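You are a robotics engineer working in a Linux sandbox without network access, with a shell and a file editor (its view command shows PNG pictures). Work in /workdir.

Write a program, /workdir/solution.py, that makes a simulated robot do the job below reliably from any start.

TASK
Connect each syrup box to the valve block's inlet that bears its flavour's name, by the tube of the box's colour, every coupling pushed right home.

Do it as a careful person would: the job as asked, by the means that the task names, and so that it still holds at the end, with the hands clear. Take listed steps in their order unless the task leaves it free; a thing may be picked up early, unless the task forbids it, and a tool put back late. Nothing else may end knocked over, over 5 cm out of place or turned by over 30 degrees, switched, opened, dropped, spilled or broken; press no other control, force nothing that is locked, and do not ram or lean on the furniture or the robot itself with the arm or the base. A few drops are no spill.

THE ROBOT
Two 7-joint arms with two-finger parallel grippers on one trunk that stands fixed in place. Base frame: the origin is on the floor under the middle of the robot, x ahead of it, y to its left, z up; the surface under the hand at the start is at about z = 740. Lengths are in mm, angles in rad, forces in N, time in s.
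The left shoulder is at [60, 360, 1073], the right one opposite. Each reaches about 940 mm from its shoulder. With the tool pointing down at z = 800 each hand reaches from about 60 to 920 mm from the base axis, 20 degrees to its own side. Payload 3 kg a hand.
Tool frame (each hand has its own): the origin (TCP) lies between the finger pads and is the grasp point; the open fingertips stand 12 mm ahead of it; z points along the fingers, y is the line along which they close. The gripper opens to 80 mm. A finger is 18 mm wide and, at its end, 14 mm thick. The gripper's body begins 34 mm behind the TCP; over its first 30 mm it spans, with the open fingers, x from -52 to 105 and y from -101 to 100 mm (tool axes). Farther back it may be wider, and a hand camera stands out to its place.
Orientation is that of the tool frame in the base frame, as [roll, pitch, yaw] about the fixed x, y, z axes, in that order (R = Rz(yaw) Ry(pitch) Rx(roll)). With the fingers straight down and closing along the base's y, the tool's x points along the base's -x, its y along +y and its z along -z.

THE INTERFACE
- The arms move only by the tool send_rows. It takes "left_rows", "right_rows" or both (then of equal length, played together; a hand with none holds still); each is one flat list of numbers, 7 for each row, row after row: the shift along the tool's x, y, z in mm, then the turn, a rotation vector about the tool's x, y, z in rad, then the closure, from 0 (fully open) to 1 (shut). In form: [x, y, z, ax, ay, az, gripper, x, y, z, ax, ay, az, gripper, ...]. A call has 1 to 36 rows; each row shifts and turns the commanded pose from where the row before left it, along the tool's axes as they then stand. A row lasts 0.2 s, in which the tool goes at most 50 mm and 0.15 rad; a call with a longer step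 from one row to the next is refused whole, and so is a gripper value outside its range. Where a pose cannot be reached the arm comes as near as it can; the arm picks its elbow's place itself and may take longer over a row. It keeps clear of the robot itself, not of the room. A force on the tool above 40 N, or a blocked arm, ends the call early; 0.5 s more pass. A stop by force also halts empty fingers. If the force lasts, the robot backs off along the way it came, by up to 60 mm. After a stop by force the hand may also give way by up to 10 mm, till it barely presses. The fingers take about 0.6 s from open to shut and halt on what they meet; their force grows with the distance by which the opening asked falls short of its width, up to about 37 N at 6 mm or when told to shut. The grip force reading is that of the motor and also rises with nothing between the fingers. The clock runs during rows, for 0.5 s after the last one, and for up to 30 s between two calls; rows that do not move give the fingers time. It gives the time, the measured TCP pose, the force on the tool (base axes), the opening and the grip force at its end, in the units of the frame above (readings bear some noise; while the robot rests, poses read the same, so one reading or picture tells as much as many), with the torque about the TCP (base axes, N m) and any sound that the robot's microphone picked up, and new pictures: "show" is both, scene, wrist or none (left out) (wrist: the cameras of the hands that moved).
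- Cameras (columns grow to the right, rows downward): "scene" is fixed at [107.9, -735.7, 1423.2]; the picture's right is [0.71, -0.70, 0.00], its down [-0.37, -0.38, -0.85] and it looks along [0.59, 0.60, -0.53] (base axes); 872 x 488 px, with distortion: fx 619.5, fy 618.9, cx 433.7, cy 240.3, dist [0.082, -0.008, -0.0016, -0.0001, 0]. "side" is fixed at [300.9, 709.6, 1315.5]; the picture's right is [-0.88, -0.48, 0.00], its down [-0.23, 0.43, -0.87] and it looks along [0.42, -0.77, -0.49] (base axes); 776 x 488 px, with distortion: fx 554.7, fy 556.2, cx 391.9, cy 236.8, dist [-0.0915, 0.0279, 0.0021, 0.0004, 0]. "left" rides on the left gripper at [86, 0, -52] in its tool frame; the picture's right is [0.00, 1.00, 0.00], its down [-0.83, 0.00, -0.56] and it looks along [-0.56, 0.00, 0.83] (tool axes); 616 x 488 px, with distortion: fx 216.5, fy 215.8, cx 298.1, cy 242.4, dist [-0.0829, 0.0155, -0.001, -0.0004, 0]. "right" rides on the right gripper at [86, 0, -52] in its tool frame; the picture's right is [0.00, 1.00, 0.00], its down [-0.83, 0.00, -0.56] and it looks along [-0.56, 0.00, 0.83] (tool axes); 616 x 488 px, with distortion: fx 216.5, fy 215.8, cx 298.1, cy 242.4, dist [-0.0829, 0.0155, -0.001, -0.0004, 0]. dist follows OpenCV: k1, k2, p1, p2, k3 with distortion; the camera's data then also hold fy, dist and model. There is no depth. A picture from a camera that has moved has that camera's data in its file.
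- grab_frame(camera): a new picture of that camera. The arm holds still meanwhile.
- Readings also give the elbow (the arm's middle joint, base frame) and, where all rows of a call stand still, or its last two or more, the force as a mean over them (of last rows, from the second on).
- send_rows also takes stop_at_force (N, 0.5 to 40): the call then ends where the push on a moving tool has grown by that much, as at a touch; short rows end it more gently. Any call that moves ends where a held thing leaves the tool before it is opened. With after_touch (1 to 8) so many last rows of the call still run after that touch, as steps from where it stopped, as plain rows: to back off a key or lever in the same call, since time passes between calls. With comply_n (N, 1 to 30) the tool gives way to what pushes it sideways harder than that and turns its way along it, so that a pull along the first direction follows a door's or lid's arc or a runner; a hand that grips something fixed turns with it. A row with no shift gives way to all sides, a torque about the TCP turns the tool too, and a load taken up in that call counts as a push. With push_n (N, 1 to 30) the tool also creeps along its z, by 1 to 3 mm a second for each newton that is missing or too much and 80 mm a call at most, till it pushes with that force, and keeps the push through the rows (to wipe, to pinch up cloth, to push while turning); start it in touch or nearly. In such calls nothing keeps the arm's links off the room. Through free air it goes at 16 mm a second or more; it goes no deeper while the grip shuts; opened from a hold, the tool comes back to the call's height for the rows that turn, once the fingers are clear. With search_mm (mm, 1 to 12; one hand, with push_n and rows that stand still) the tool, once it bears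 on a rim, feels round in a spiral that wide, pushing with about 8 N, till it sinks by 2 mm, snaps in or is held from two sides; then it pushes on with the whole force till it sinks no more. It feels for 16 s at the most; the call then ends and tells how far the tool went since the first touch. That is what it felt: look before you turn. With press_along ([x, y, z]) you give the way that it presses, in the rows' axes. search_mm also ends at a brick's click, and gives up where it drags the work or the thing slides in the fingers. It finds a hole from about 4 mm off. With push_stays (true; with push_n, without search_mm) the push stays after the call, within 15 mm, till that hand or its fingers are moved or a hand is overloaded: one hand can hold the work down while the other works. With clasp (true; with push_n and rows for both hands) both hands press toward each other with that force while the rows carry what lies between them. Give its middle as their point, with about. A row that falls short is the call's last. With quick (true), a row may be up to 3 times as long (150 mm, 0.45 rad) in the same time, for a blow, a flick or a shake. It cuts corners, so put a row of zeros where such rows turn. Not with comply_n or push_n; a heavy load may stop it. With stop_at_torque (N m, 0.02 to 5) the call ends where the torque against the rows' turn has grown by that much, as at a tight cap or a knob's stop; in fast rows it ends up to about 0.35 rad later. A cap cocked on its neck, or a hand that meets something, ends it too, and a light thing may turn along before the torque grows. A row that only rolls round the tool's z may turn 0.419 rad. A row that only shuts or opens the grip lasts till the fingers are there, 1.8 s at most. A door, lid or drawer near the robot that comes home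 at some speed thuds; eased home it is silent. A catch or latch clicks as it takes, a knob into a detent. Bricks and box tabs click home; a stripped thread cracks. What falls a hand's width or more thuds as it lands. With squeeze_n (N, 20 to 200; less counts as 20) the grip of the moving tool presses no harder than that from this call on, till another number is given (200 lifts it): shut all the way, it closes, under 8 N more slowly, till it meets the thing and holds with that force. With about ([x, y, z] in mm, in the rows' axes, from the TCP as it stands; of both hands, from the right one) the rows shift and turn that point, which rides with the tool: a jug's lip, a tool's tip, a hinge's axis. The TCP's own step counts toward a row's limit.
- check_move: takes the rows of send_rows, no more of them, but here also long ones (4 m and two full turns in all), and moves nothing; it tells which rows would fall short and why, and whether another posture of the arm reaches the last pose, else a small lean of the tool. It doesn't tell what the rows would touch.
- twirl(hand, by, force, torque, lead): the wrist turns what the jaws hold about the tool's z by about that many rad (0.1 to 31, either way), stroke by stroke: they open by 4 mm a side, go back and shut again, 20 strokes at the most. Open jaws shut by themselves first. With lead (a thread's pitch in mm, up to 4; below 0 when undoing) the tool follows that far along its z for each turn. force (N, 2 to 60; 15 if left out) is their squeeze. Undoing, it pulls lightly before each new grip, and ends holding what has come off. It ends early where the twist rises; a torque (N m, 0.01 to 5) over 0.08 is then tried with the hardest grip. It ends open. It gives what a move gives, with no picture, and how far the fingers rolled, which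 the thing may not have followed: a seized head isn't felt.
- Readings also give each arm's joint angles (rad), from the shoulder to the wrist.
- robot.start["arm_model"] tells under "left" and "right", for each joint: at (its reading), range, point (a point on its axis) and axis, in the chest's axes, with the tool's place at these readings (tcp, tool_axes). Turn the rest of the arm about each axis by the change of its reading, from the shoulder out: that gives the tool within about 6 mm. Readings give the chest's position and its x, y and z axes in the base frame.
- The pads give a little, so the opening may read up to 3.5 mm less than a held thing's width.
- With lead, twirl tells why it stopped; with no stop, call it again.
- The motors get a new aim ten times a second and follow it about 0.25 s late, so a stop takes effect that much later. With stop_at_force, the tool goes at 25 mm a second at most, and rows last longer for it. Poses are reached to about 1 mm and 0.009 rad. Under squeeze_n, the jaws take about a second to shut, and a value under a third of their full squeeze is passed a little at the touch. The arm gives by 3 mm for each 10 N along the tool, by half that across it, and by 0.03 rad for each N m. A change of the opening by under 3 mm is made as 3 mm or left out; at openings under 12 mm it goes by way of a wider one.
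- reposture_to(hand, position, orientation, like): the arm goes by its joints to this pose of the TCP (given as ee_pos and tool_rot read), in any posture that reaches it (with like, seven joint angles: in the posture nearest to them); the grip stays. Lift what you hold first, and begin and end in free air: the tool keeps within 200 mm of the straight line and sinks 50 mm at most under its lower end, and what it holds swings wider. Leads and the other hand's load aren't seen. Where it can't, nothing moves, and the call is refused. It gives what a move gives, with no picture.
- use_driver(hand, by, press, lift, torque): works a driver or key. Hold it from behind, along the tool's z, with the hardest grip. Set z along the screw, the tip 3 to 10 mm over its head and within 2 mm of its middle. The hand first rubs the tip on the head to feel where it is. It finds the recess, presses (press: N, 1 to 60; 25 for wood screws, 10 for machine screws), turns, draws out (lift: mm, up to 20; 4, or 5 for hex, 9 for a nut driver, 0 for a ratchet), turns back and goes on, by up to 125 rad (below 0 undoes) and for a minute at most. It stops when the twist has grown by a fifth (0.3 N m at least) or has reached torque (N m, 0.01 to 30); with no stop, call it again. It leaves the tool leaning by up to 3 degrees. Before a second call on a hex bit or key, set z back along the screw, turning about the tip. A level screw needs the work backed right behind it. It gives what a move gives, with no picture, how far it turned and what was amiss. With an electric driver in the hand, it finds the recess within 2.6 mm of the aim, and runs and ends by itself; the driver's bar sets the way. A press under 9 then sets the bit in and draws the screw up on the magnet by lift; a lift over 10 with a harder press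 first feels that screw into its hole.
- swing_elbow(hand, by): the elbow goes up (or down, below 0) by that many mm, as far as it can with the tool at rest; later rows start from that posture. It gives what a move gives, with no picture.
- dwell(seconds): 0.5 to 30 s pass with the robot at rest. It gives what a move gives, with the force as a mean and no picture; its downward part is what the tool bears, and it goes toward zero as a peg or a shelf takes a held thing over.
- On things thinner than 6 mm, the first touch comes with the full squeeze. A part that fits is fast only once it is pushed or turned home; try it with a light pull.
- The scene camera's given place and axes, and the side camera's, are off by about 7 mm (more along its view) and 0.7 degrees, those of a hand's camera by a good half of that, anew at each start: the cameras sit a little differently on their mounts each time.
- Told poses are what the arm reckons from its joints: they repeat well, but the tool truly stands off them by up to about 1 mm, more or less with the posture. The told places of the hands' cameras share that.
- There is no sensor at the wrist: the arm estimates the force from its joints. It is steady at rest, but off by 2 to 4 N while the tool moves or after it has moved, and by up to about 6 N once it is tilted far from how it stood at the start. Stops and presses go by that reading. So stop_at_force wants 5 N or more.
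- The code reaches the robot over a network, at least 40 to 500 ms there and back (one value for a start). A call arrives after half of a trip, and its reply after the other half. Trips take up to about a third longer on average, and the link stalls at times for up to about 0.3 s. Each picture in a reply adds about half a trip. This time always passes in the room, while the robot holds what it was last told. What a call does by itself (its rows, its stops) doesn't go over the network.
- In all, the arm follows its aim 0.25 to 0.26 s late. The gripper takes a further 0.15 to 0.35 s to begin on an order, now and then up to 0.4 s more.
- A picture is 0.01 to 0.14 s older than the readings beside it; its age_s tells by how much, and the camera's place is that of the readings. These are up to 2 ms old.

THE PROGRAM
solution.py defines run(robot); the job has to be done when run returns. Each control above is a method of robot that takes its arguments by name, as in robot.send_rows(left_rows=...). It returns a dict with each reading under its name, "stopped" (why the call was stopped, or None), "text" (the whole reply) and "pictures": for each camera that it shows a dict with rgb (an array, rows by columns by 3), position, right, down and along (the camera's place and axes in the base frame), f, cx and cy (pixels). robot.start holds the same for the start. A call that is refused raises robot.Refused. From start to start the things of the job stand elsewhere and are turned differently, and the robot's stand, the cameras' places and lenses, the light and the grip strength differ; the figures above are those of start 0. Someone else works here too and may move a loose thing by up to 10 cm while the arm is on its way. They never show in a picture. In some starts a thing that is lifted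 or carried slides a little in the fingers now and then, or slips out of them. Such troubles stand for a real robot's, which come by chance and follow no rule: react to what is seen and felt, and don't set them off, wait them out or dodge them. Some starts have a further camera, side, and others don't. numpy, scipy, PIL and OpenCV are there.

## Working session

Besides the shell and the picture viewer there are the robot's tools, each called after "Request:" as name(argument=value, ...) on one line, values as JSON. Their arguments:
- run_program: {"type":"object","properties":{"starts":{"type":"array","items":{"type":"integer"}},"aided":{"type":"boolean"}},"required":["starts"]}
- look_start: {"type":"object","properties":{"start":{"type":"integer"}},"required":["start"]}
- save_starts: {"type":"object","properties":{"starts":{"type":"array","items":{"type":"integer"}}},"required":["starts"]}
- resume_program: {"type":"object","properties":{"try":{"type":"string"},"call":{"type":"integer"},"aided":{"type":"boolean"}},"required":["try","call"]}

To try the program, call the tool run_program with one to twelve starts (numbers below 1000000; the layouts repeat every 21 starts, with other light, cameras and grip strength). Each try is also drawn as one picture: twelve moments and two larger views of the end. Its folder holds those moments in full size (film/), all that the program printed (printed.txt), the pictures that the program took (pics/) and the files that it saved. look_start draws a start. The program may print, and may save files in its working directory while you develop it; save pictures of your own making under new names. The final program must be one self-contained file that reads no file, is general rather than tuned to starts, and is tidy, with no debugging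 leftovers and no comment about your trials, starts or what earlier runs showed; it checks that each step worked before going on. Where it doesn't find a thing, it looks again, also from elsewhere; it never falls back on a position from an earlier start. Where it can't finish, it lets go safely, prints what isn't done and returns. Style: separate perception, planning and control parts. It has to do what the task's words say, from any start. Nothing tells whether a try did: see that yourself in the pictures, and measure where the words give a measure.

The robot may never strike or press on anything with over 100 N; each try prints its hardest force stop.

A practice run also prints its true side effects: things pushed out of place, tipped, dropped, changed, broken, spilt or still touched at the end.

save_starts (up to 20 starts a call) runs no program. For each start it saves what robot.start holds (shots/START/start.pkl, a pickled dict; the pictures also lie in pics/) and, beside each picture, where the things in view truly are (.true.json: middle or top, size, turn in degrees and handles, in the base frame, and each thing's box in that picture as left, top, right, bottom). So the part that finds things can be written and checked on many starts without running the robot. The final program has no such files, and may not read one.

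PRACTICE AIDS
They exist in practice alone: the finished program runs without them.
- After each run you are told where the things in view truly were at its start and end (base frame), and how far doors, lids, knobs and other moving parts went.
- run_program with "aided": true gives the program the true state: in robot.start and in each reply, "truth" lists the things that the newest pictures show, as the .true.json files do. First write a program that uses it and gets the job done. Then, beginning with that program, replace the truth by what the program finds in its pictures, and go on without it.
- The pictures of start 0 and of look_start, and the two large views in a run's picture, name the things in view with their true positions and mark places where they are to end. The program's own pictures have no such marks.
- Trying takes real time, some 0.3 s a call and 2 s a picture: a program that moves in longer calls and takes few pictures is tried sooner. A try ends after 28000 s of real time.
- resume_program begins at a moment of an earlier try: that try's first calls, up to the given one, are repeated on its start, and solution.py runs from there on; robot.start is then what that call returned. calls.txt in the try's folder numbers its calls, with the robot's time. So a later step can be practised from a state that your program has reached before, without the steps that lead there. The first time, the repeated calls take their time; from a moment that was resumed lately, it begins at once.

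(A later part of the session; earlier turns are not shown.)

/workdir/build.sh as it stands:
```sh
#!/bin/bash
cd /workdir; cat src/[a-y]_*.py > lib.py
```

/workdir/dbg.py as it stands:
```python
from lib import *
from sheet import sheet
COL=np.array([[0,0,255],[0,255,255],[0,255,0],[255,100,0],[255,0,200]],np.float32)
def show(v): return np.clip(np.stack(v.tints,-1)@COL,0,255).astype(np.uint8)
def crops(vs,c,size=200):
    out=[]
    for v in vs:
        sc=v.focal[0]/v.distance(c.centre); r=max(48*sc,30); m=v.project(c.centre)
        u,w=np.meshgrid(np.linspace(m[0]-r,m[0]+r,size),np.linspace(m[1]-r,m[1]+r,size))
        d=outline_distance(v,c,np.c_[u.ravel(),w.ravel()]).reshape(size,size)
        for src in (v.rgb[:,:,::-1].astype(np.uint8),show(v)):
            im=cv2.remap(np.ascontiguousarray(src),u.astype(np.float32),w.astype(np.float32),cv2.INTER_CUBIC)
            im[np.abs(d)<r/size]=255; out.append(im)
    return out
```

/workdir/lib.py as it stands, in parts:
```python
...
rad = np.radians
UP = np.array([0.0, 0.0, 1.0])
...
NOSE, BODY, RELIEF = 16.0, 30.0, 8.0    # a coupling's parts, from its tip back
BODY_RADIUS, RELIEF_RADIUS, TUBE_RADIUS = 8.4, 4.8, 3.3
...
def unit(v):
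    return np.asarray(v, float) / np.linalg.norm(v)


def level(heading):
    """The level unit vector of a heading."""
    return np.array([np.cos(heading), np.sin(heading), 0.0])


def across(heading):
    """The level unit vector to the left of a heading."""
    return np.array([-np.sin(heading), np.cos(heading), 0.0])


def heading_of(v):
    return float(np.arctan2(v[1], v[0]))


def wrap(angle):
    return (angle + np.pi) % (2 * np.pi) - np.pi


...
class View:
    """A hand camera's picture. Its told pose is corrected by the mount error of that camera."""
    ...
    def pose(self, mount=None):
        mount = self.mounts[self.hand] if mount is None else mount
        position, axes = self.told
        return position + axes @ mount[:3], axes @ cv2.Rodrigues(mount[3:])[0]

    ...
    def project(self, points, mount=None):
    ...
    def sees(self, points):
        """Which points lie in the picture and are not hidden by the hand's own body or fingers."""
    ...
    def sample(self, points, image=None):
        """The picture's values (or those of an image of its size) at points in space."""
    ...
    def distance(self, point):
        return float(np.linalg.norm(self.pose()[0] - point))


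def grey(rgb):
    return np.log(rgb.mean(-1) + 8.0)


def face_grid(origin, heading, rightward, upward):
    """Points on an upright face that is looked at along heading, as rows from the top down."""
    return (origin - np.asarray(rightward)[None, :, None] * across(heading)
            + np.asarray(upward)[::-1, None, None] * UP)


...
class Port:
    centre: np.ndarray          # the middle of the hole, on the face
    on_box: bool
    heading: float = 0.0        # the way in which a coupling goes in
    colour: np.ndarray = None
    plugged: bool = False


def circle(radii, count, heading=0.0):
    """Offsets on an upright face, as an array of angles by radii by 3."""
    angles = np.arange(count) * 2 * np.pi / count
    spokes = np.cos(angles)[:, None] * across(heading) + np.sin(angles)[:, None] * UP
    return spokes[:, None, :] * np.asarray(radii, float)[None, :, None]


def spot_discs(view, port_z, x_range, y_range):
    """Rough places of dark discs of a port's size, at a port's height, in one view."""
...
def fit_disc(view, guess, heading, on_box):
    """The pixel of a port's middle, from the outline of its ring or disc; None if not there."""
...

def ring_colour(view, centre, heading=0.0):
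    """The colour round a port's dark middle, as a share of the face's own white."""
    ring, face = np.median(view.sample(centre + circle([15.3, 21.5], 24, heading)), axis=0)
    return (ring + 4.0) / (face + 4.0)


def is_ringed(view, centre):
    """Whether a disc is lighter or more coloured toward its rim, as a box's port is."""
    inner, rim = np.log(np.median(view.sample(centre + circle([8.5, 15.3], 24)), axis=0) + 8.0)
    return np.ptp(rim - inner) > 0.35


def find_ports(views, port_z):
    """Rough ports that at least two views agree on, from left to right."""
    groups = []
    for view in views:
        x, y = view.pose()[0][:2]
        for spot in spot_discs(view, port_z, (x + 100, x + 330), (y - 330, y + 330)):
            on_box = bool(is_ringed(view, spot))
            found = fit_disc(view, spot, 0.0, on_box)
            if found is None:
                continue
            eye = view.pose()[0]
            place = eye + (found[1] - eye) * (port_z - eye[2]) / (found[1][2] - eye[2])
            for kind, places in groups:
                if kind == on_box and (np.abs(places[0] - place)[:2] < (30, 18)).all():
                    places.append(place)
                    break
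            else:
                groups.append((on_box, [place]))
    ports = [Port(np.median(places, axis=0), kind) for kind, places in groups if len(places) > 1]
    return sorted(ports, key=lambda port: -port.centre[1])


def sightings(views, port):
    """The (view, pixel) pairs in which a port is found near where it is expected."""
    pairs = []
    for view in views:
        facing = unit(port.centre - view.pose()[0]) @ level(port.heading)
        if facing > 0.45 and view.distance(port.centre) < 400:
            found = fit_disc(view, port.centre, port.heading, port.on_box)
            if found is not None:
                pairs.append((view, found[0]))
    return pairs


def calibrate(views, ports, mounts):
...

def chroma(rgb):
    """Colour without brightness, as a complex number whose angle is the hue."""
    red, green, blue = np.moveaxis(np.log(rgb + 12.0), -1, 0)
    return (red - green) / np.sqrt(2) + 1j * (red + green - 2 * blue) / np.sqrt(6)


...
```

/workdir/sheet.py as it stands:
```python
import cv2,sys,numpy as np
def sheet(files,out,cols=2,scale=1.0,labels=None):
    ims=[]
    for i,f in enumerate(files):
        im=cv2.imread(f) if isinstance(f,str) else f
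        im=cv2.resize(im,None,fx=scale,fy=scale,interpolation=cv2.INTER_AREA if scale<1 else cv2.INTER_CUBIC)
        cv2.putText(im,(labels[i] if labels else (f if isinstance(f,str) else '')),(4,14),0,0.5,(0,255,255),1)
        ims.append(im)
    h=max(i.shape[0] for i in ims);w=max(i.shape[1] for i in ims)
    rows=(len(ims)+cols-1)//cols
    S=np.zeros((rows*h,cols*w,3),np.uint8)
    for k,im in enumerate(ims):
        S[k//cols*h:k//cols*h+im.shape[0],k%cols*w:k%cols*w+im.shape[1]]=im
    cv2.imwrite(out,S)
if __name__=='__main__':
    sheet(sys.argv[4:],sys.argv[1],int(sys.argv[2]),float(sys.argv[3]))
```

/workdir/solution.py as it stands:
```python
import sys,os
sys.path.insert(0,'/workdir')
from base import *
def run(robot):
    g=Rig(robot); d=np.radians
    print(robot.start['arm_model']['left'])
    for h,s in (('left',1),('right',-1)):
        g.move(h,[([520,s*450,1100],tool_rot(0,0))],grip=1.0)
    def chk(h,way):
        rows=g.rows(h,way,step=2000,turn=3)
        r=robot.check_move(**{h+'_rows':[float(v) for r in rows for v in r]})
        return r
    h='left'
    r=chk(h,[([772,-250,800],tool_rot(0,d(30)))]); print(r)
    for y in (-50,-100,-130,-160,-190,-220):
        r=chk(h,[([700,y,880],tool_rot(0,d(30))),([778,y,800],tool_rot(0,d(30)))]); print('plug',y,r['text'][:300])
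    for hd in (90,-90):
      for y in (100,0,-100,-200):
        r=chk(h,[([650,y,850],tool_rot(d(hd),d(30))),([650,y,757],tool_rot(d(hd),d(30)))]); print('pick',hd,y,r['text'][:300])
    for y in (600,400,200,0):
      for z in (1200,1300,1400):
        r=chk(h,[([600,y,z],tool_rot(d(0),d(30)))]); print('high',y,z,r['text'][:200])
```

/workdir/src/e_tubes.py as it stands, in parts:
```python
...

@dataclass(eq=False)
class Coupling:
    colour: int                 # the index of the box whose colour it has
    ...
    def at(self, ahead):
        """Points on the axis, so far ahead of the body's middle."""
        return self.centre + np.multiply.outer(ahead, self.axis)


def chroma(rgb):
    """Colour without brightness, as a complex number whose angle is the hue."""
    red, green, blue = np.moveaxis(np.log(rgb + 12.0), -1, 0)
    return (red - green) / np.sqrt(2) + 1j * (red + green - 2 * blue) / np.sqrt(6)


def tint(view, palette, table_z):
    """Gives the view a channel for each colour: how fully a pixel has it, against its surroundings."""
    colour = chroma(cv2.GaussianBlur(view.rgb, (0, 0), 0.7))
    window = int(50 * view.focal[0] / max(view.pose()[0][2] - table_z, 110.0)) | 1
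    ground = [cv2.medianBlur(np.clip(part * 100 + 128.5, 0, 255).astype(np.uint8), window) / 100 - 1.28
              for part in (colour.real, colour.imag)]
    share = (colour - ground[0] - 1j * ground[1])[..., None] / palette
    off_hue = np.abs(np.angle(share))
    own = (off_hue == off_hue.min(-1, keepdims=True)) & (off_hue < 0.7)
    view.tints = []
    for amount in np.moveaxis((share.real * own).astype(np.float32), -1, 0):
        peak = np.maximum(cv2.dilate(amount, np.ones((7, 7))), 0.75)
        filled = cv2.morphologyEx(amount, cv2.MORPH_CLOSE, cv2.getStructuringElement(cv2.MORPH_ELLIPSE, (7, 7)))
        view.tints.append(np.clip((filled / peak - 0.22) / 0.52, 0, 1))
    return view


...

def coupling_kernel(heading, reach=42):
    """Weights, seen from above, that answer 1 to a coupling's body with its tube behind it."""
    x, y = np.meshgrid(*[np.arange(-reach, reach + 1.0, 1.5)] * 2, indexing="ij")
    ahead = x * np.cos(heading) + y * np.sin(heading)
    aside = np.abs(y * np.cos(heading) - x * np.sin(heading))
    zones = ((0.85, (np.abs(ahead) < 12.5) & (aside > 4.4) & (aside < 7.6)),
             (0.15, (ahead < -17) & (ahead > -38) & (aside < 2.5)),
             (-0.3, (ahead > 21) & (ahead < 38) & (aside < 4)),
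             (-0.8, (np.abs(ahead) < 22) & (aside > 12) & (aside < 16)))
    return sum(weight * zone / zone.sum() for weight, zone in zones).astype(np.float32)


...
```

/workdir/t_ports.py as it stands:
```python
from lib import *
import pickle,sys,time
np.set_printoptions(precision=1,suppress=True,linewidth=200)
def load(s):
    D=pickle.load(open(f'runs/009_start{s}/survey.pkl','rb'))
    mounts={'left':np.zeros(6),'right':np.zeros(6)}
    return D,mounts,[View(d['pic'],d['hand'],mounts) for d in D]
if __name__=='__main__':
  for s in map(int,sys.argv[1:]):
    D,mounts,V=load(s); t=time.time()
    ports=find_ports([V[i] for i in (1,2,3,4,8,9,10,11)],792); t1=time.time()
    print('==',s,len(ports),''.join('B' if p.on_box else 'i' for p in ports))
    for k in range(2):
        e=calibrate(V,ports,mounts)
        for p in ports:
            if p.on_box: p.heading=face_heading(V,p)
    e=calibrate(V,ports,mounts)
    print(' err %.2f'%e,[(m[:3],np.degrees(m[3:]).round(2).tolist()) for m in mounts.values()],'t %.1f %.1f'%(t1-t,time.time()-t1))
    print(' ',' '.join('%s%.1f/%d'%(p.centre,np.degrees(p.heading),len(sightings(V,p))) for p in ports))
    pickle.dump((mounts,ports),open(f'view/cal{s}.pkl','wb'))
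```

View /workdir/view/a.jpg

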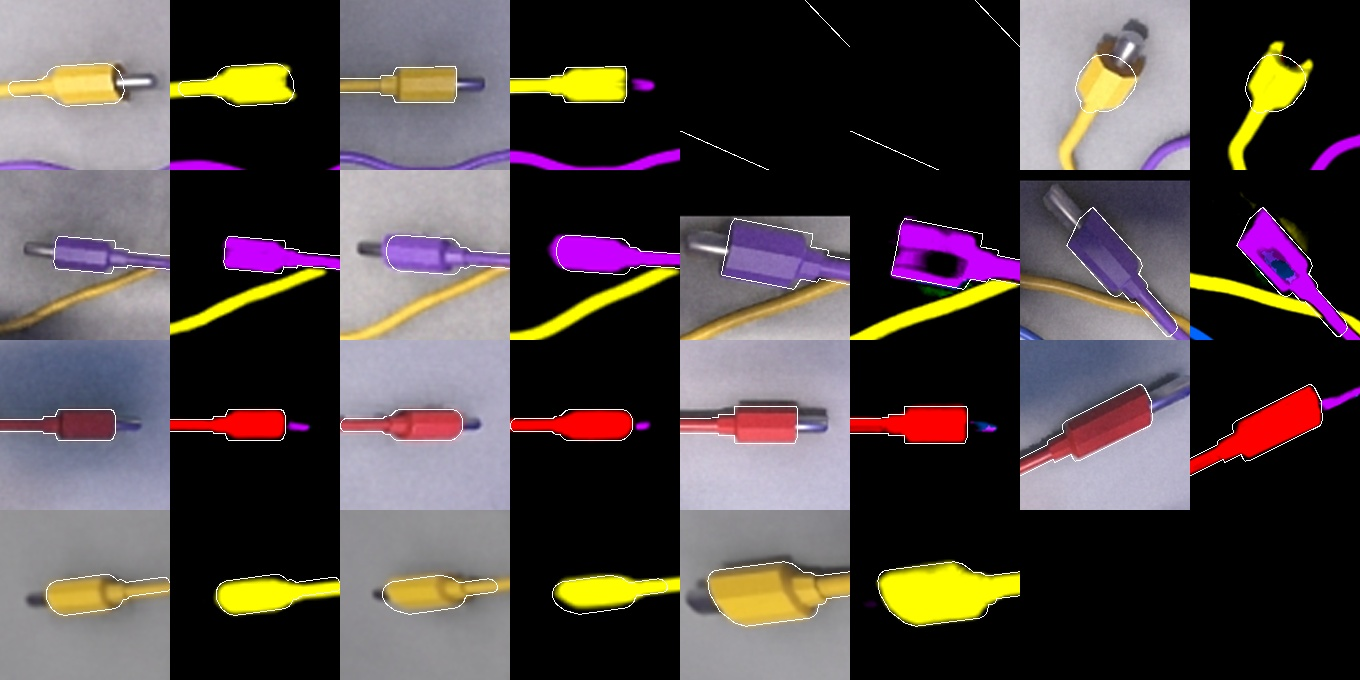

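```bash
cd /workdir && python3 - <<'EOF'
s=open('src/e_tubes.py').read()
old=s[s.index("def tint("):s.index("    off_hue =")]
new='''def median_colour(colour, window):
    real, imaginary = (cv2.medianBlur(np.clip(part * 100 + 128.5, 0, 255).astype(np.uint8), int(window) | 1)
                       for part in (colour.real, colour.imag))
    return real / 100 - 1.28 + 1j * (imaginary / 100 - 1.28)


def tint(view, palette, table_z):
    """Gives the view a channel for each colour: how fully a pixel has it, against its surroundings."""
    colour = chroma(cv2.GaussianBlur(view.rgb, (0, 0), 0.7))
    scale = view.focal[0] / max(view.pose()[0][2] - table_z, 110.0)
    ground = median_colour(colour, 120 * scale)
    ground = median_colour(np.where(np.abs(colour - ground) > 0.3, ground, colour), 45 * scale)
    share = (colour - ground)[..., None] / palette
'''
s=s.replace(old,new)
old=s[s.index("def coupling_kernel"):]
new='''def coupling_answer(plan, heading):
    """How much each place of a colour's plan view looks like a coupling with that heading."""
    x, y = np.meshgrid(*[np.arange(-39.0, 40.0, PLAN_STEP)] * 2, indexing="ij")
    ahead, left = x * np.cos(heading) + y * np.sin(heading), y * np.cos(heading) - x * np.sin(heading)

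    def mean(back, front, low, high):
        zone = (ahead > back) & (ahead < front) & (left > low) & (left < high)
        return cv2.filter2D(plan, -1, (zone / zone.sum()).astype(np.float32), borderType=cv2.BORDER_CONSTANT)

    body = np.minimum(mean(-13, 13, 4.0, 7.5), mean(-13, 13, -7.5, -4.0))
    flanks = mean(-22, 22, 12, 16) + mean(-22, 22, -16, -12)
    return 0.85 * body + 0.15 * mean(-38, -17, -2.5, 2.5) - 0.4 * flanks - 0.35 * mean(22, 38, -4, 4)


def spot_couplings(views, colour, grid, clear):
    """Rough couplings of a colour on a level grid of points, the likeliest first."""
    seen = np.array([view.sees(grid) for view in views])
    values = np.array([view.sample(grid, view.tints[colour]) for view in views])
    plan = ((values * seen).sum(0) / np.maximum(seen.sum(0), 2) * clear).astype(np.float32)
    headings = rad(np.arange(-180, 180, 15))
    answers = np.array([coupling_answer(plan, heading) for heading in headings])
    best = answers.max(0)
    peaks = np.argwhere((best == ndimage.maximum_filter(best, 25)) & (best > 0.3))
    peaks = sorted(peaks, key=lambda peak: -best[tuple(peak)])[:4]
    return [Coupling(colour, grid[i, j], headings[answers[:, i, j].argmax()], 0.0, best[i, j]) for i, j in peaks]


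COLOURED_PARTS = ((-BODY / 2, BODY / 2, BODY_RADIUS), (-BODY / 2 - RELIEF, 0.0, RELIEF_RADIUS),
                  (-BODY / 2 - RELIEF - 25, 0.0, TUBE_RADIUS))


def outline_distance(view, coupling, pixels, parts=COLOURED_PARTS):
    """How far pixels lie outside round parts (back, front, radius) of a coupling in a view."""
    axis, side = coupling.axis, across(coupling.heading)
    angles = np.arange(16) * np.pi / 8
    spokes = np.cos(angles)[:, None] * side + np.sin(angles)[:, None] * np.cross(axis, side)
    ends = view.project(coupling.at(np.array([-10.0, 10.0])))
    turns = heading_of(ends[1] - ends[0]) + angles
    normals = np.array([np.cos(turns), np.sin(turns)])
    along, nearest = pixels @ normals, np.inf
    for back, front, radius in parts:
        rims = coupling.at(np.array([back, front]))[:, None] + radius * spokes
        nearest = np.minimum(nearest, (along - (view.project(rims).reshape(-1, 2) @ normals).max(0)).max(1))
    return nearest


def coupling_patch(view, coupling):
    """The pixels round a coupling that nothing else covers, and how fully they have its colour."""
    scale = view.focal[0] / ((coupling.centre - view.pose()[0]) @ view.pose()[1][:, 2])
    middle, reach, stride = view.project(coupling.at(-4.0)), int(45 * scale), max(int(scale / 1.2), 1)
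    height, width = view.rgb.shape[:2]
    u, v = np.meshgrid(*[np.arange(max(int(m) - reach, 0), min(int(m) + reach, size), stride)
                         for m, size in zip(middle, (width, height))])
    pixels = np.column_stack([u.ravel(), v.ravel()])
    pixels = pixels[outline_distance(view, coupling, pixels, COLOURED_PARTS[:2]) < 3 + 3 * scale]
    if (view.pose()[0] - coupling.at(BODY / 2)) @ coupling.axis > 0.25 * view.distance(coupling.centre):
        front = ((BODY / 2, BODY / 2 + NOSE, BODY_RADIUS + 1),)
        pixels = pixels[outline_distance(view, coupling, pixels, front) > -1.5 * scale]
    tints = np.array([channel[pixels[:, 1], pixels[:, 0]] for channel in view.tints])
    free = np.delete(tints, coupling.colour, 0).max(0) < 0.3
    return pixels[free].astype(float), tints[coupling.colour][free]


def fit_coupling(views, guess):
    """The pose in which a coupling's outline fits all views; None if there is none."""
    coupling = guess
    for _ in range(3):
        corners = coupling.at(np.array([-26.0, 0.0, 20.0]))[:, None] + np.outer([-10, 10], across(coupling.heading))
        patches = [(view, *coupling_patch(view, coupling)) for view in views if view.sees(corners).all()]
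        patches = [patch for patch in patches if len(patch[1]) > 100]
        if len(patches) < 2:
            return None

        def misses(x):
            trial = Coupling(guess.colour, x[:3], x[3], x[4])
            parts = [0.5 - 0.5 * np.tanh((outline_distance(view, trial, pixels) - x[5]) / 1.3) - values
                     for view, pixels, values in patches]
            return np.concatenate(parts + [[x[4] / 0.1, x[5] / 1.0]])

        start = np.array([*coupling.centre, coupling.heading, coupling.pitch, 0.0])
        fit = least_squares(misses, start, x_scale=[1, 1, 1, 0.05, 0.05, 0.5], max_nfev=12, xtol=1e-5, ftol=1e-4)
        moved = np.linalg.norm(fit.x[:3] - coupling.centre)
        coupling = Coupling(guess.colour, fit.x[:3], wrap(fit.x[3]), fit.x[4], float(np.sqrt(np.mean(fit.fun ** 2))))
        if moved < 1.0:
            break
    return coupling
'''
s=s.replace(old,new).replace("@dataclass(eq=False)\nclass Coupling","PLAN_STEP = 1.5\n\n\n@dataclass(eq=False)\nclass Coupling")
open('src/e_tubes.py','w').write(s)
EOF
./build.sh; cat > t_tubes.py <<'EOF'
import sys,pickle,time
from t_ports import *
PAL=np.array([0.55+0.3j,0.1+0.6j,-0.35+0.08j,-0.15-0.55j,0.16-0.43j]); NAMES=['red','yellow','green','blue','purple']
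good=[];bad=[]
for s in map(int,sys.argv[1:]):
    D,mounts,V=load(s)
    m,ports=pickle.load(open(f'view/cal{s}.pkl','rb')); mounts.update(m)
    T={}
    for d in D:
        for t in d['truth']:
            if 'coupling' in t['name']: T[tuple(t['centre'])]=t['name']
    tz=np.mean([p.centre[2] for p in ports])-52
    t0=time.time(); hit=set()
    for v in V: tint(v,PAL,tz)
    for idx in ((0,6,1,2),(7,13,8,9)):
        vs=[V[i] for i in idx]; y=vs[0].pose()[0][1]
        G=np.stack(np.meshgrid(np.arange(500,830,1.5),np.arange(y-330,y+330,1.5),[tz+8],indexing='ij'),-1)[:,:,0]
        for c in range(5):
            for g in spot_couplings(vs,c,G,G[...,0]<800):
                f=fit_coupling(vs,g)
                if f is None: continue
                q=f.at(4.0); k=min((k for k in T if T[k].startswith(NAMES[c])),key=lambda k:np.linalg.norm(q-k))
                e=q-k
                if np.linalg.norm(e)<20: good.append([s,c,g.misfit,f.misfit,np.degrees(f.pitch),e@f.axis,e@across(f.heading),e[2]]); hit.add(k)
                else: bad.append([s,c,g.misfit,f.misfit])
    print(s,'t %.1f'%(time.time()-t0),'missed',[(k,T[k]) for k in T if k not in hit])
np.set_printoptions(precision=2)
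good=np.array(good);bad=np.array(bad)
print(np.percentile(good,[0,5,50,95,100],axis=0)); print(len(bad),np.percentile(bad,[0,5,50,95,100],axis=0) if len(bad) else '')
print(good[(good[:,3]>0.17)|(abs(good[:,4])>9)|(abs(good[:,5:]).max(1)>2.6)])
EOF
python3 t_tubes.py 0 6 12 16 18 28 45
```

```text
0 t 16.4 missed []
6 t 18.2 missed []
12 t 16.1 missed []
16 t 17.8 missed []
18 t 13.8 missed []
28 t 15.6 missed []
45 t 17.0 missed []
[[  0.     0.     0.35   0.08 -11.64  -2.28  -1.97  -3.59]
 [  0.     0.     0.83   0.09  -5.47  -1.36  -1.54  -1.36]
 [ 16.     2.     0.92   0.11  -2.27   0.76   0.07  -0.18]
 [ 45.     4.     0.96   0.15  -0.05   2.73   1.94   1.83]
 [ 45.     4.     0.97   0.17   1.02   4.01   3.41   3.17]]
98 [[ 0.    0.    0.3   0.23]
 [ 0.    0.    0.3   0.25]
 [16.    2.    0.32  0.32]
 [45.    4.    0.39  0.39]
 [45.    4.    0.61  0.46]]
[[  0.     3.     0.96   0.14  -2.78   2.92  -0.28  -0.83]
 [  0.     4.     0.82   0.16  -3.93   3.64  -0.75   0.2 ]
 [  0.     4.     0.85   0.17 -11.64  -2.28   0.43  -0.55]
 [  6.     0.     0.93   0.15  -4.84  -0.26   3.41  -3.42]
 [  6.     4.     0.8    0.1   -8.12  -0.33   0.73   2.6 ]
 [ 12.     0.     0.88   0.09  -2.72   3.38  -1.97  -0.65]
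 [ 12.     4.     0.93   0.15  -2.62   2.63  -1.55   0.06]
 [ 18.     0.     0.9    0.14  -5.11   1.74   2.62  -0.14]
 [ 18.     4.     0.88   0.14  -3.91   4.01   0.37  -3.59]
 [ 45.     0.     0.84   0.13  -2.97  -1.1   -0.38   3.17]]
```

```bash
cd /workdir && cat > t_v.py <<'EOF'
from t_ports import *
from dbg import *
rows=[]
for s in (0,6,16):
    D,mounts,V=load(s); m,ports=pickle.load(open(f'view/cal{s}.pkl','rb')); mounts.update(m)
    ims=[]
    for p in ports:
        w=52 if p.on_box else 21
        G=face_grid(p.centre,p.heading if p.on_box else 0,np.arange(-w,w,0.55),np.arange(-20,150,0.55))
        core=face_grid(p.centre,p.heading,np.arange(-w+5,w-5,3.),np.arange(55,105,3.) if p.on_box else np.arange(18,40,3.))
        c=[v for v in V if v.sees(core).all()]
        if not c: continue
        q=core.mean((0,1))
        v=max(c,key=lambda v:np.linalg.norm(v.project(q+[0,1,0])-v.project(q))*np.linalg.norm(v.project(q+[0,0,1])-v.project(q)))
        im=v.sample(G)[:,:,::-1].astype(np.uint8).copy(); cv2.putText(im,str(V.index(v)),(2,300),0,0.5,(0,255,255)); ims.append(im)
    rows.append(np.hstack(ims))
sheet(rows,'view/a.jpg',1,1)
EOF
python3 t_v.py
```

```text
(no output)
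```

View /workdir/view/a.jpg

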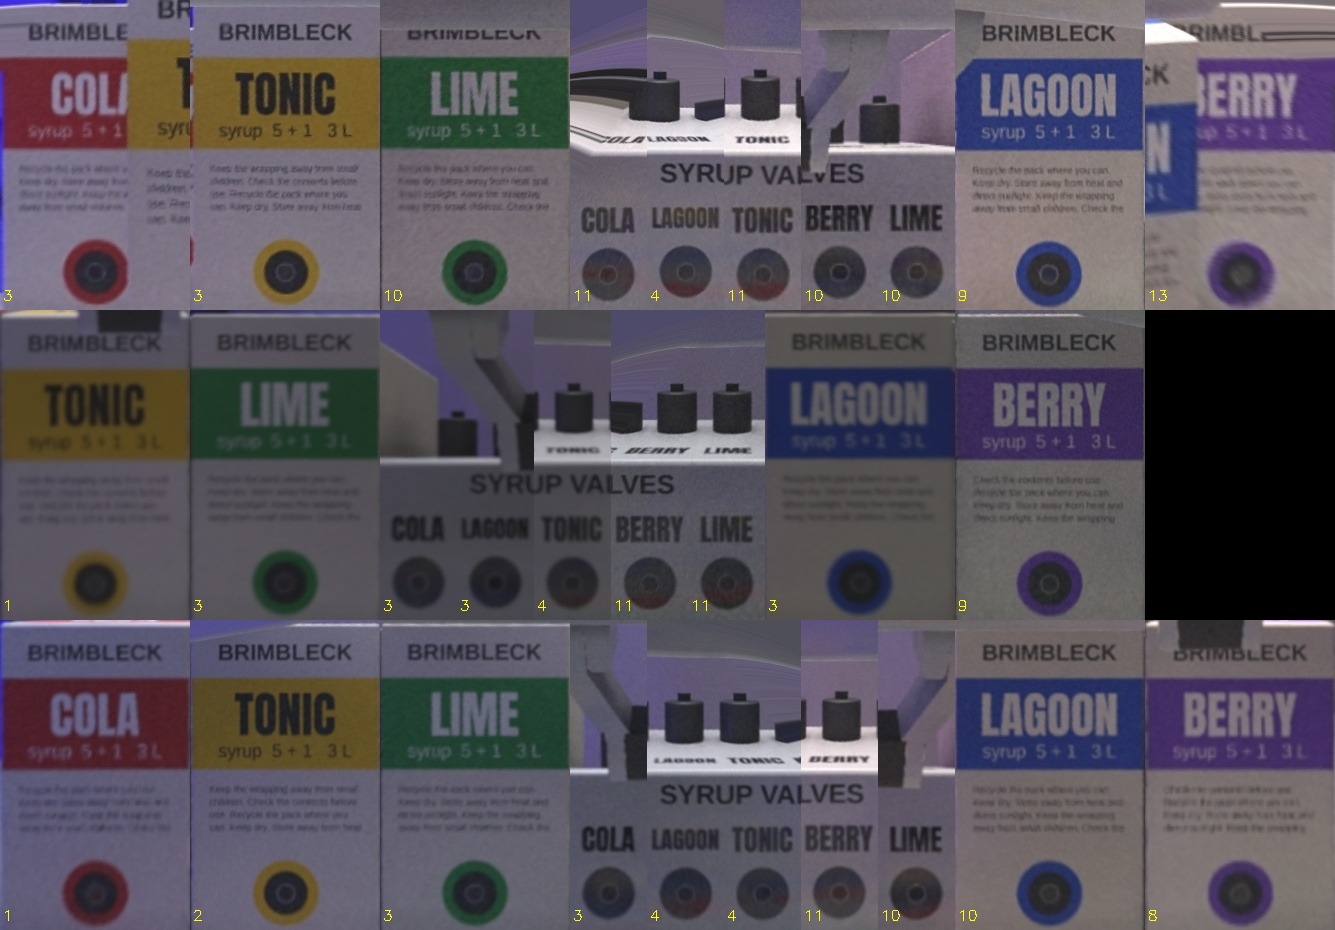

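```bash
cd /workdir && python3 - <<'EOF'
s=open('src/c_ports.py').read()
head=s[:s.index("def ring_colour")]
head=head.replace('''    colour: np.ndarray = None
    plugged: bool = False
''','''    plugged: bool = False

    @property
    def way_in(self):
        return level(self.heading)
''')
new='''def is_ringed(view, centre):
    """Whether a disc is more coloured toward its rim, as a box's port is."""
    inner, rim = np.log(np.median(view.sample(centre + circle([8.5, 15.3], 24)), axis=0) + 8.0)
    return np.ptp(rim - inner) > 0.35


def find_ports(views, port_z):
    """Rough ports from all views, from left to right."""
    groups = []
    for view in views:
        eye = view.pose()[0]
        for spot in spot_discs(view, port_z, (eye[0] + 100, eye[0] + 350), (eye[1] - 250, eye[1] + 250)):
            on_box = bool(is_ringed(view, spot))
            found = fit_disc(view, spot, 0.0, on_box)
            if found is None:
                continue
            place = eye + (found[1] - eye) * (port_z - eye[2]) / (found[1][2] - eye[2])
            for kind, places in groups:
                if kind == on_box and (np.abs(places[0] - place)[:2] < (35, 40 if on_box else 20)).all():
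                    places.append(place)
                    break
            else:
                groups.append((on_box, [place]))
    ports = [Port(np.median(places, axis=0), kind) for kind, places in groups]
    return sorted(ports, key=lambda port: -port.centre[1])


def sightings(views, port):
    """The (view, pixel) pairs in which a port is found near where it is expected."""
    pairs = []
    for view in views:
        if unit(port.centre - view.pose()[0]) @ port.way_in > 0.45 and view.distance(port.centre) < 400:
            found = fit_disc(view, port.centre, port.heading, port.on_box)
            if found is not None:
                pairs.append((view, found[0]))
    return pairs


def settle_ports(views, ports):
    """The ports that three views or more show, each of them once, from left to right."""
    kept = []
    for count, port in sorted(((len(sightings(views, port)), port) for port in ports), key=lambda pair: -pair[0]):
        if count > 2 and all(np.linalg.norm(port.centre - other.centre) > 30 for other in kept):
            kept.append(port)
    return sorted(kept, key=lambda port: -port.centre[1])


def calibrate(views, ports, mounts):
    """Adjusts the cameras' mount errors and the ports' places together. Gives the pixel error.

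    The unknowns are six for each mount, three for each port, and three for each view's own shift.
    """
    hands = sorted(mounts)
    seen = [(view, pixel, np.r_[6 * hands.index(view.hand) + np.arange(6), 12 + 3 * i + np.arange(3),
                                12 + 3 * (len(ports) + views.index(view)) + np.arange(3)])
            for i, port in enumerate(ports) for view, pixel in sightings(views, port)]
    expected = np.r_[np.zeros(12), np.ravel([port.centre for port in ports]), np.zeros(3 * len(views))]
    spread = np.r_[[4, 4, 4, 0.008, 0.008, 0.008] * 2, [30] * 3 * len(ports), [0.35] * 3 * len(views)]
    heights = np.eye(len(expected))[14:12 + 3 * len(ports):3]
    evenness = (heights - heights.mean(0)) / 0.3
    x = np.r_[np.ravel([mounts[hand] for hand in hands]), expected[12:]]
    for tolerance in (20.0, 4.0, 1.5, 0.8, 0.5, 0.4, 0.4):
        rows, misses, errors = [np.diag(1 / spread), evenness], [(x - expected) / spread, evenness @ x], []
        for view, pixel, index in seen:
            nudges = 1e-3 * spread[index]
            trials = np.array([view.project(t[6:9] - t[9:], t[:6]) for t in [x[index], *(x[index] + np.diag(nudges))]])
            errors.append(np.linalg.norm(trials[0] - pixel))
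            weight = 5.0 / np.sqrt(1 + (errors[-1] / tolerance) ** 4)
            rows.append(np.zeros((2, len(x))))
            rows[-1][:, index] = weight * (trials[1:] - trials[0]).T / nudges
            misses.append(weight * (trials[0] - pixel))
        x = x - spread * np.linalg.lstsq(np.vstack(rows) * spread, np.concatenate(misses), rcond=None)[0]
    for i, hand in enumerate(hands):
        mounts[hand] = x[6 * i:6 * i + 6]
    for i, port in enumerate(ports):
        port.centre = x[12 + 3 * i:15 + 3 * i]
    return float(np.median(errors)) if errors else np.inf


def triangulate(pairs, guess):
    """The point that fits (view, pixel) pairs, and its largest miss in pixels."""
    fit = least_squares(lambda point: np.concatenate([view.project(point) - pixel for view, pixel in pairs]), guess)
    return fit.x, float(np.abs(fit.fun).max())


def facing_views(views, port, least):
    return [view for view in views if view.distance(port.centre) < 380
            and unit(port.centre - view.pose()[0]) @ port.way_in > least]


def face_heading(views, port):
    """The heading of a box's front: the one at which its print looks alike from all views."""
    views = facing_views(views, port, 0.4)
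    shades = [grey(view.rgb) for view in views]

    def likeness(heading, step):
        grid = face_grid(port.centre, heading, np.arange(-48.0, 49, step), np.arange(20.0, 144, step))
        prints = np.array([view.sample(grid, shade) for view, shade in zip(views, shades)])
        prints = ndimage.gaussian_filter(prints, (0, 1, 1)) - ndimage.gaussian_filter(prints, (0, 4, 4))
        masks = np.array([ndimage.minimum_filter(view.sees(grid), 7).ravel() for view in views], float)
        prints = prints.reshape(masks.shape) * masks
        power = prints ** 2 @ masks.T
        return np.triu(masks @ masks.T * (prints @ prints.T) / np.sqrt(power * power.T + 1e-9), 1).sum()

    best = port.heading
    for span, turn, step in ((44, 4.0, 2.0), (3, 0.5, 1.0)):
        best = max(best + rad(np.arange(-span, span + 0.1, turn)), key=lambda heading: likeness(heading, step))
    return float(best)


def line_up(inlets):
    """Gives the inlets the heading of the face in which they stand side by side."""
    places = np.array([inlet.centre for inlet in inlets])
    slope = np.polyfit(places[:, 1], places[:, 0], 1)[0]
    for inlet in inlets:
        inlet.heading = -float(np.arctan(slope))
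'''
open('src/c_ports.py','w').write(head+new)
EOF
cat > src/d_labels.py <<'EOF'

# ---------------------------------------------------------------------------------------------
# Perception: colours, names and the table's edges
# ---------------------------------------------------------------------------------------------

def chroma(rgb):
    """Colour without brightness, as a complex number whose angle is the hue."""
    red, green, blue = np.moveaxis(np.log(rgb + 12.0), -1, 0)
    return (red - green) / np.sqrt(2) + 1j * (red + green - 2 * blue) / np.sqrt(6)


def box_colour(views, port):
    """The colour of the ring round a box's port, against the box's white."""
    nearest = sorted((view for view, _ in sightings(views, port)), key=lambda view: view.distance(port.centre))
    ring, white = np.mean([chroma(np.median(view.sample(port.centre + circle([15.3, 22.0], 24, port.heading)), axis=0))
                           for view in nearest[:3]], axis=0)
    return ring - white


def name_image(view, port):
    """The name over a port, cut to its ink and brought to one size, and its width over its height."""
    half, low, high = (46.0, 83.5, 115.5) if port.on_box else (20.5, 19.0, 41.0)
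    grid = face_grid(port.centre, port.heading, np.linspace(-half, half, 200), np.linspace(low, high, 80))
    if not view.sees(grid).all():
        return None
    ink = view.sample(grid, grey(view.rgb))
    ink = np.abs(ink - np.median(np.r_[ink[:3], ink[-3:]]))
    ink = np.clip(ink / np.percentile(ink, 92), 0, 1)
    rows = np.flatnonzero(ink.mean(1) > 0.55 * np.percentile(ink.mean(1), 75))
    columns = np.flatnonzero(ink[rows[0]:rows[-1] + 1].max(0) > 0.6)
    if len(columns) < 40:
        return None
    word = cv2.resize(ink[rows[0]:rows[-1] + 1, columns[0]:columns[-1] + 1], (96, 32), interpolation=cv2.INTER_AREA)
    shape = (np.ptp(columns) * 2 * half / 200) / (np.ptp(rows) * (high - low) / 80)
    return cv2.GaussianBlur(word, (0, 0), 1.8 if port.on_box else 0.8), shape


def match_names(views, boxes, inlets):
    """For each box the inlet with its name, and by how much that beats the next best pairing."""
    def images(port):
        nearest = sorted(facing_views(views, port, 0.7), key=lambda view: view.distance(port.centre))
        return [image for image in (name_image(view, port) for view in nearest) if image is not None][:4]

    def likeness(on_box, on_inlet):
        overlap = cv2.matchTemplate(on_box[0], on_inlet[0][2:-2, 3:-3], cv2.TM_CCOEFF_NORMED).max()
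        return overlap - 0.5 * abs(np.log(on_box[1] / on_inlet[1]))

    inlet_images = [images(inlet) for inlet in inlets]
    table = np.array([[max((likeness(a, b) for a in box_images for b in candidates), default=0.0)
                       for candidates in inlet_images] for box_images in map(images, boxes)])
    rows, columns = linear_sum_assignment(table, maximize=True)
    rivals = []
    for row, column in zip(rows, columns):
        barred = table.copy()
        barred[row, column] = -10
        rivals.append(barred[linear_sum_assignment(barred, maximize=True)].sum())
    return [inlets[column] for column in columns], table[rows, columns].sum() - max(rivals)


def find_edge(views, start, outward, span, sweep):
    """How far from start the table ends: the first long straight step in colour that the views agree on."""
    steps = np.arange(*span, 2.0)
    grid = start + steps[:, None, None] * outward + np.linspace(*sweep, 40)[:, None] * np.cross(UP, outward)
    strengths = []
    for view in views:
        shades = np.log(view.sample(grid) + 12.0)
        jump = np.linalg.norm(np.median(np.roll(shades, 3, 0) - np.roll(shades, -3, 0), axis=1), axis=-1)
        usable = ndimage.minimum_filter1d(view.sees(grid).mean(1) > 0.7, 7, mode="constant")
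        strengths.append(np.where(usable, jump, np.nan))
    strength = np.array([np.median(column[~np.isnan(column)]) if (~np.isnan(column)).sum() > 1 else 0.0
                         for column in np.transpose(strengths)])
    if strength.max() < 0.12:
        return None
    first = np.argmax(strength > max(0.12, 0.45 * strength.max()))
    return float(steps[first + strength[first:first + 6].argmax()])
EOF
python3 - <<'EOF'
s=open('/workdir/src/e_tubes.py').read()
a=s.index("def chroma"); b=s.index("def median_colour")
open('/workdir/src/e_tubes.py','w').write(s[:a]+s[b:])
EOF
./build.sh; cat > t_ports.py <<'EOF'
from lib import *
import pickle,sys,time
np.set_printoptions(precision=1,suppress=True,linewidth=200)
def load(s):
    D=pickle.load(open(f'runs/009_start{s}/survey.pkl','rb'))
    mounts={'left':np.zeros(6),'right':np.zeros(6)}
    return D,mounts,[View(d['pic'],d['hand'],mounts) for d in D]
if __name__=='__main__':
  for s in map(int,sys.argv[1:]):
    D,mounts,V=load(s); t=time.time()
    ports=find_ports([V[i] for i in (1,2,3,4,8,9,10,11)],792); t1=time.time()
    n0=''.join('B' if p.on_box else 'i' for p in ports)
    for k in range(2):
        e=calibrate(V,ports,mounts)
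        if k==0: ports=settle_ports(V,ports)
        boxes=[p for p in ports if p.on_box]; inlets=[p for p in ports if not p.on_box]
        for p in boxes: p.heading=face_heading(V,p)
        line_up(inlets)
    e=calibrate(V,ports,mounts)
    print('==',s,n0,''.join('B' if p.on_box else 'i' for p in ports),'err %.2f'%e,'t %.1f %.1f'%(t1-t,time.time()-t1),'z %.1f'%np.mean([p.centre[2] for p in ports]),[len(sightings(V,p)) for p in ports],np.degrees([p.heading for p in boxes+inlets[:1]]))
    m,margin=match_names(V,boxes,inlets)
    c=np.mean([p.centre for p in inlets],0)-52*UP
    print('   ',[inlets.index(i) for i in m],'%.2f'%margin,c,find_edge(V,c,-level(0),(120,450),(-300,300)),find_edge(V,c,across(0),(400,900),(30,200)),find_edge(V,c,-across(0),(300,900),(-200,-30)))
    pickle.dump((mounts,ports),open(f'view/cal{s}.pkl','wb'))
EOF
python3 t_ports.py 0 6 12 16 18 28 45 62
```

```text
== 0 BBBiiiiiBB BBBiiiiiBB err 0.07 t 1.3 4.6 z 792.8 [5, 7, 8, 10, 10, 9, 8, 9, 7, 5] [-2.   0.   0.   0.  -4.5 -0. ]
    [0, 2, 4, 1, 3] 0.00 [794.8 -98.6 740.8] 254.0 638.0 560.0
== 6 BBBiiiiiiBB BBBiiiiiBB err 0.05 t 1.3 4.5 z 792.3 [3, 6, 6, 8, 8, 10, 10, 10, 9, 5] [ 4.  -0.5 -0.5  0.  -5.5  0.1]
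    [0, 2, 4, 1, 3] 0.83 [795.6   0.6 740.3] 256.0 634.0 558.0
== 12 BBBiiiiiBB BBBiiiiiBB err 0.06 t 1.4 4.5 z 792.9 [3, 6, 6, 8, 10, 9, 9, 8, 7, 6] [ 4.5  0.   0.   0.5 -3.5  0. ]
    [0, 2, 4, 1, 3] 1.35 [796.3 -49.4 740.9] 256.0 636.0 554.0
== 16 BBBiiiiiBB BBBiiiiiBB err 0.06 t 1.3 4.6 z 792.6 [5, 5, 6, 8, 10, 10, 9, 8, 8, 6] [-0.5  0.5  0.   0.  -4.   0. ]
    [0, 2, 4, 1, 3] 0.76 [795.5 -50.  740.6] 250.0 640.0 554.0
== 18 BBBiiiiiiBB BBBiiiiiB err 0.12 t 1.2 3.8 z 792.1 [5, 6, 8, 10, 8, 8, 9, 7, 5] [ 0.5  0.   0.5  0.5 -0. ]
    [0, 2, 4, 1] 0.75 [ 795.9 -150.   740.2] 250.0 638.0 552.0
== 28 BBBiiiiiiBB BBBiiiiiBB err 0.05 t 1.3 4.6 z 792.4 [3, 5, 6, 9, 10, 9, 10, 8, 8, 5] [ 6.   0.   0.   0.   0.  -0.1]
    [0, 2, 4, 1, 3] 1.46 [795.2 -50.  740.4] 254.0 636.0 554.0
== 45 BBBiiiiiBB BBBiiiiiBB err 0.06 t 1.2 4.3 z 792.9 [3, 6, 6, 8, 10, 10, 9, 8, 8, 6] [15.  0.  0.  0.  0. -0.]
    [0, 2, 4, 1, 3] 1.44 [794.6 -50.  740.9] 252.0 632.0 556.0
== 62 iBBBiiiiiiBB BBiiiiiB err 0.15 t 1.3 3.5 z 793.6 [5, 9, 10, 8, 8, 9, 7, 5] [-0.5 -1.5  0.5 -0. ]
    [2, 4, 1] 0.68 [ 794.6 -150.6  741.6] 254.0 628.0 556.0
```

```bash
cd /workdir && sed -n 1,200p runs/008_start0/solution.py | cut -c1-200; cut -c1-330 runs/008_start0/printed.txt | head -40
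```

```text
import sys,os
sys.path.insert(0,'/workdir')
from base import *
def run(robot):
    g=Rig(robot); d=np.radians; L='left'
    g.rep(L,'start')
    R=tool_rot(0,d(30))
    p=np.array([767.6,189.7,800.1]); g.cmd[L]=(p,R)
    for k in range(1,20):
        t=time.time()
        g.send(L,g.rows(L,[(p+[k,0,0],R)])+[[0]*6+[1]]*3); g.rep(L,'cmd %.1f'%(p[0]+k))
        if k>4: g.truth('tonic',cam='left')
        if 'snap' in g.last['text']: break
    g.truth('yellow c','tonic',cam='left')
t=54.0 l start pos [765.9, 190.8, 800.1] F [-7.5, 1.6, -0.2] M [0.19, -0.15, 0.12] w 14.8 36.3 ['taken']
t=55.7 l cmd 768.6 pos [766.6, 190.5, 800.2] F [-10.5, 1.9, -0.1] M [0.2, -0.12, 0.15] w 14.8 36.9 
t=57.4 l cmd 769.6 pos [766.8, 190.5, 800.2] F [-11.7, 2.0, 0.1] M [0.2, -0.13, 0.14] w 14.8 36.9 
t=59.0 l cmd 770.6 pos [767.1, 190.6, 800.3] F [-13.4, 1.4, 0.4] M [0.18, -0.1, 0.16] w 14.8 36.7 
t=60.6 l cmd 771.6 pos [767.5, 190.5, 800.3] F [-15.9, 2.2, 0.9] M [0.22, -0.11, 0.22] w 14.8 36.7 
t=62.3 l cmd 772.6 pos [768.0, 190.5, 800.3] F [-18.1, 1.9, 1.5] M [0.22, -0.14, 0.22] w 14.8 37.0 
   T tonic syrup box [880.0, 190.0, 840.0] 0 -90.0
t=64.4 l cmd 773.6 pos [771.7, 190.7, 800.2] F [-9.9, 2.0, 0.7] M [0.19, -0.11, 0.2] w 14.8 37.5 ['heard: snap']
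   T tonic syrup box [880.0, 190.0, 840.0] 0 -90.0
   T yellow coupling [784.0, 190.0, 792.0] 90 -47.0
   T yellow coupling [662.0, -272.0, 749.0] 90 -173.0
   T tonic syrup box [880.0, 190.0, 840.0] 0 -90.0
```

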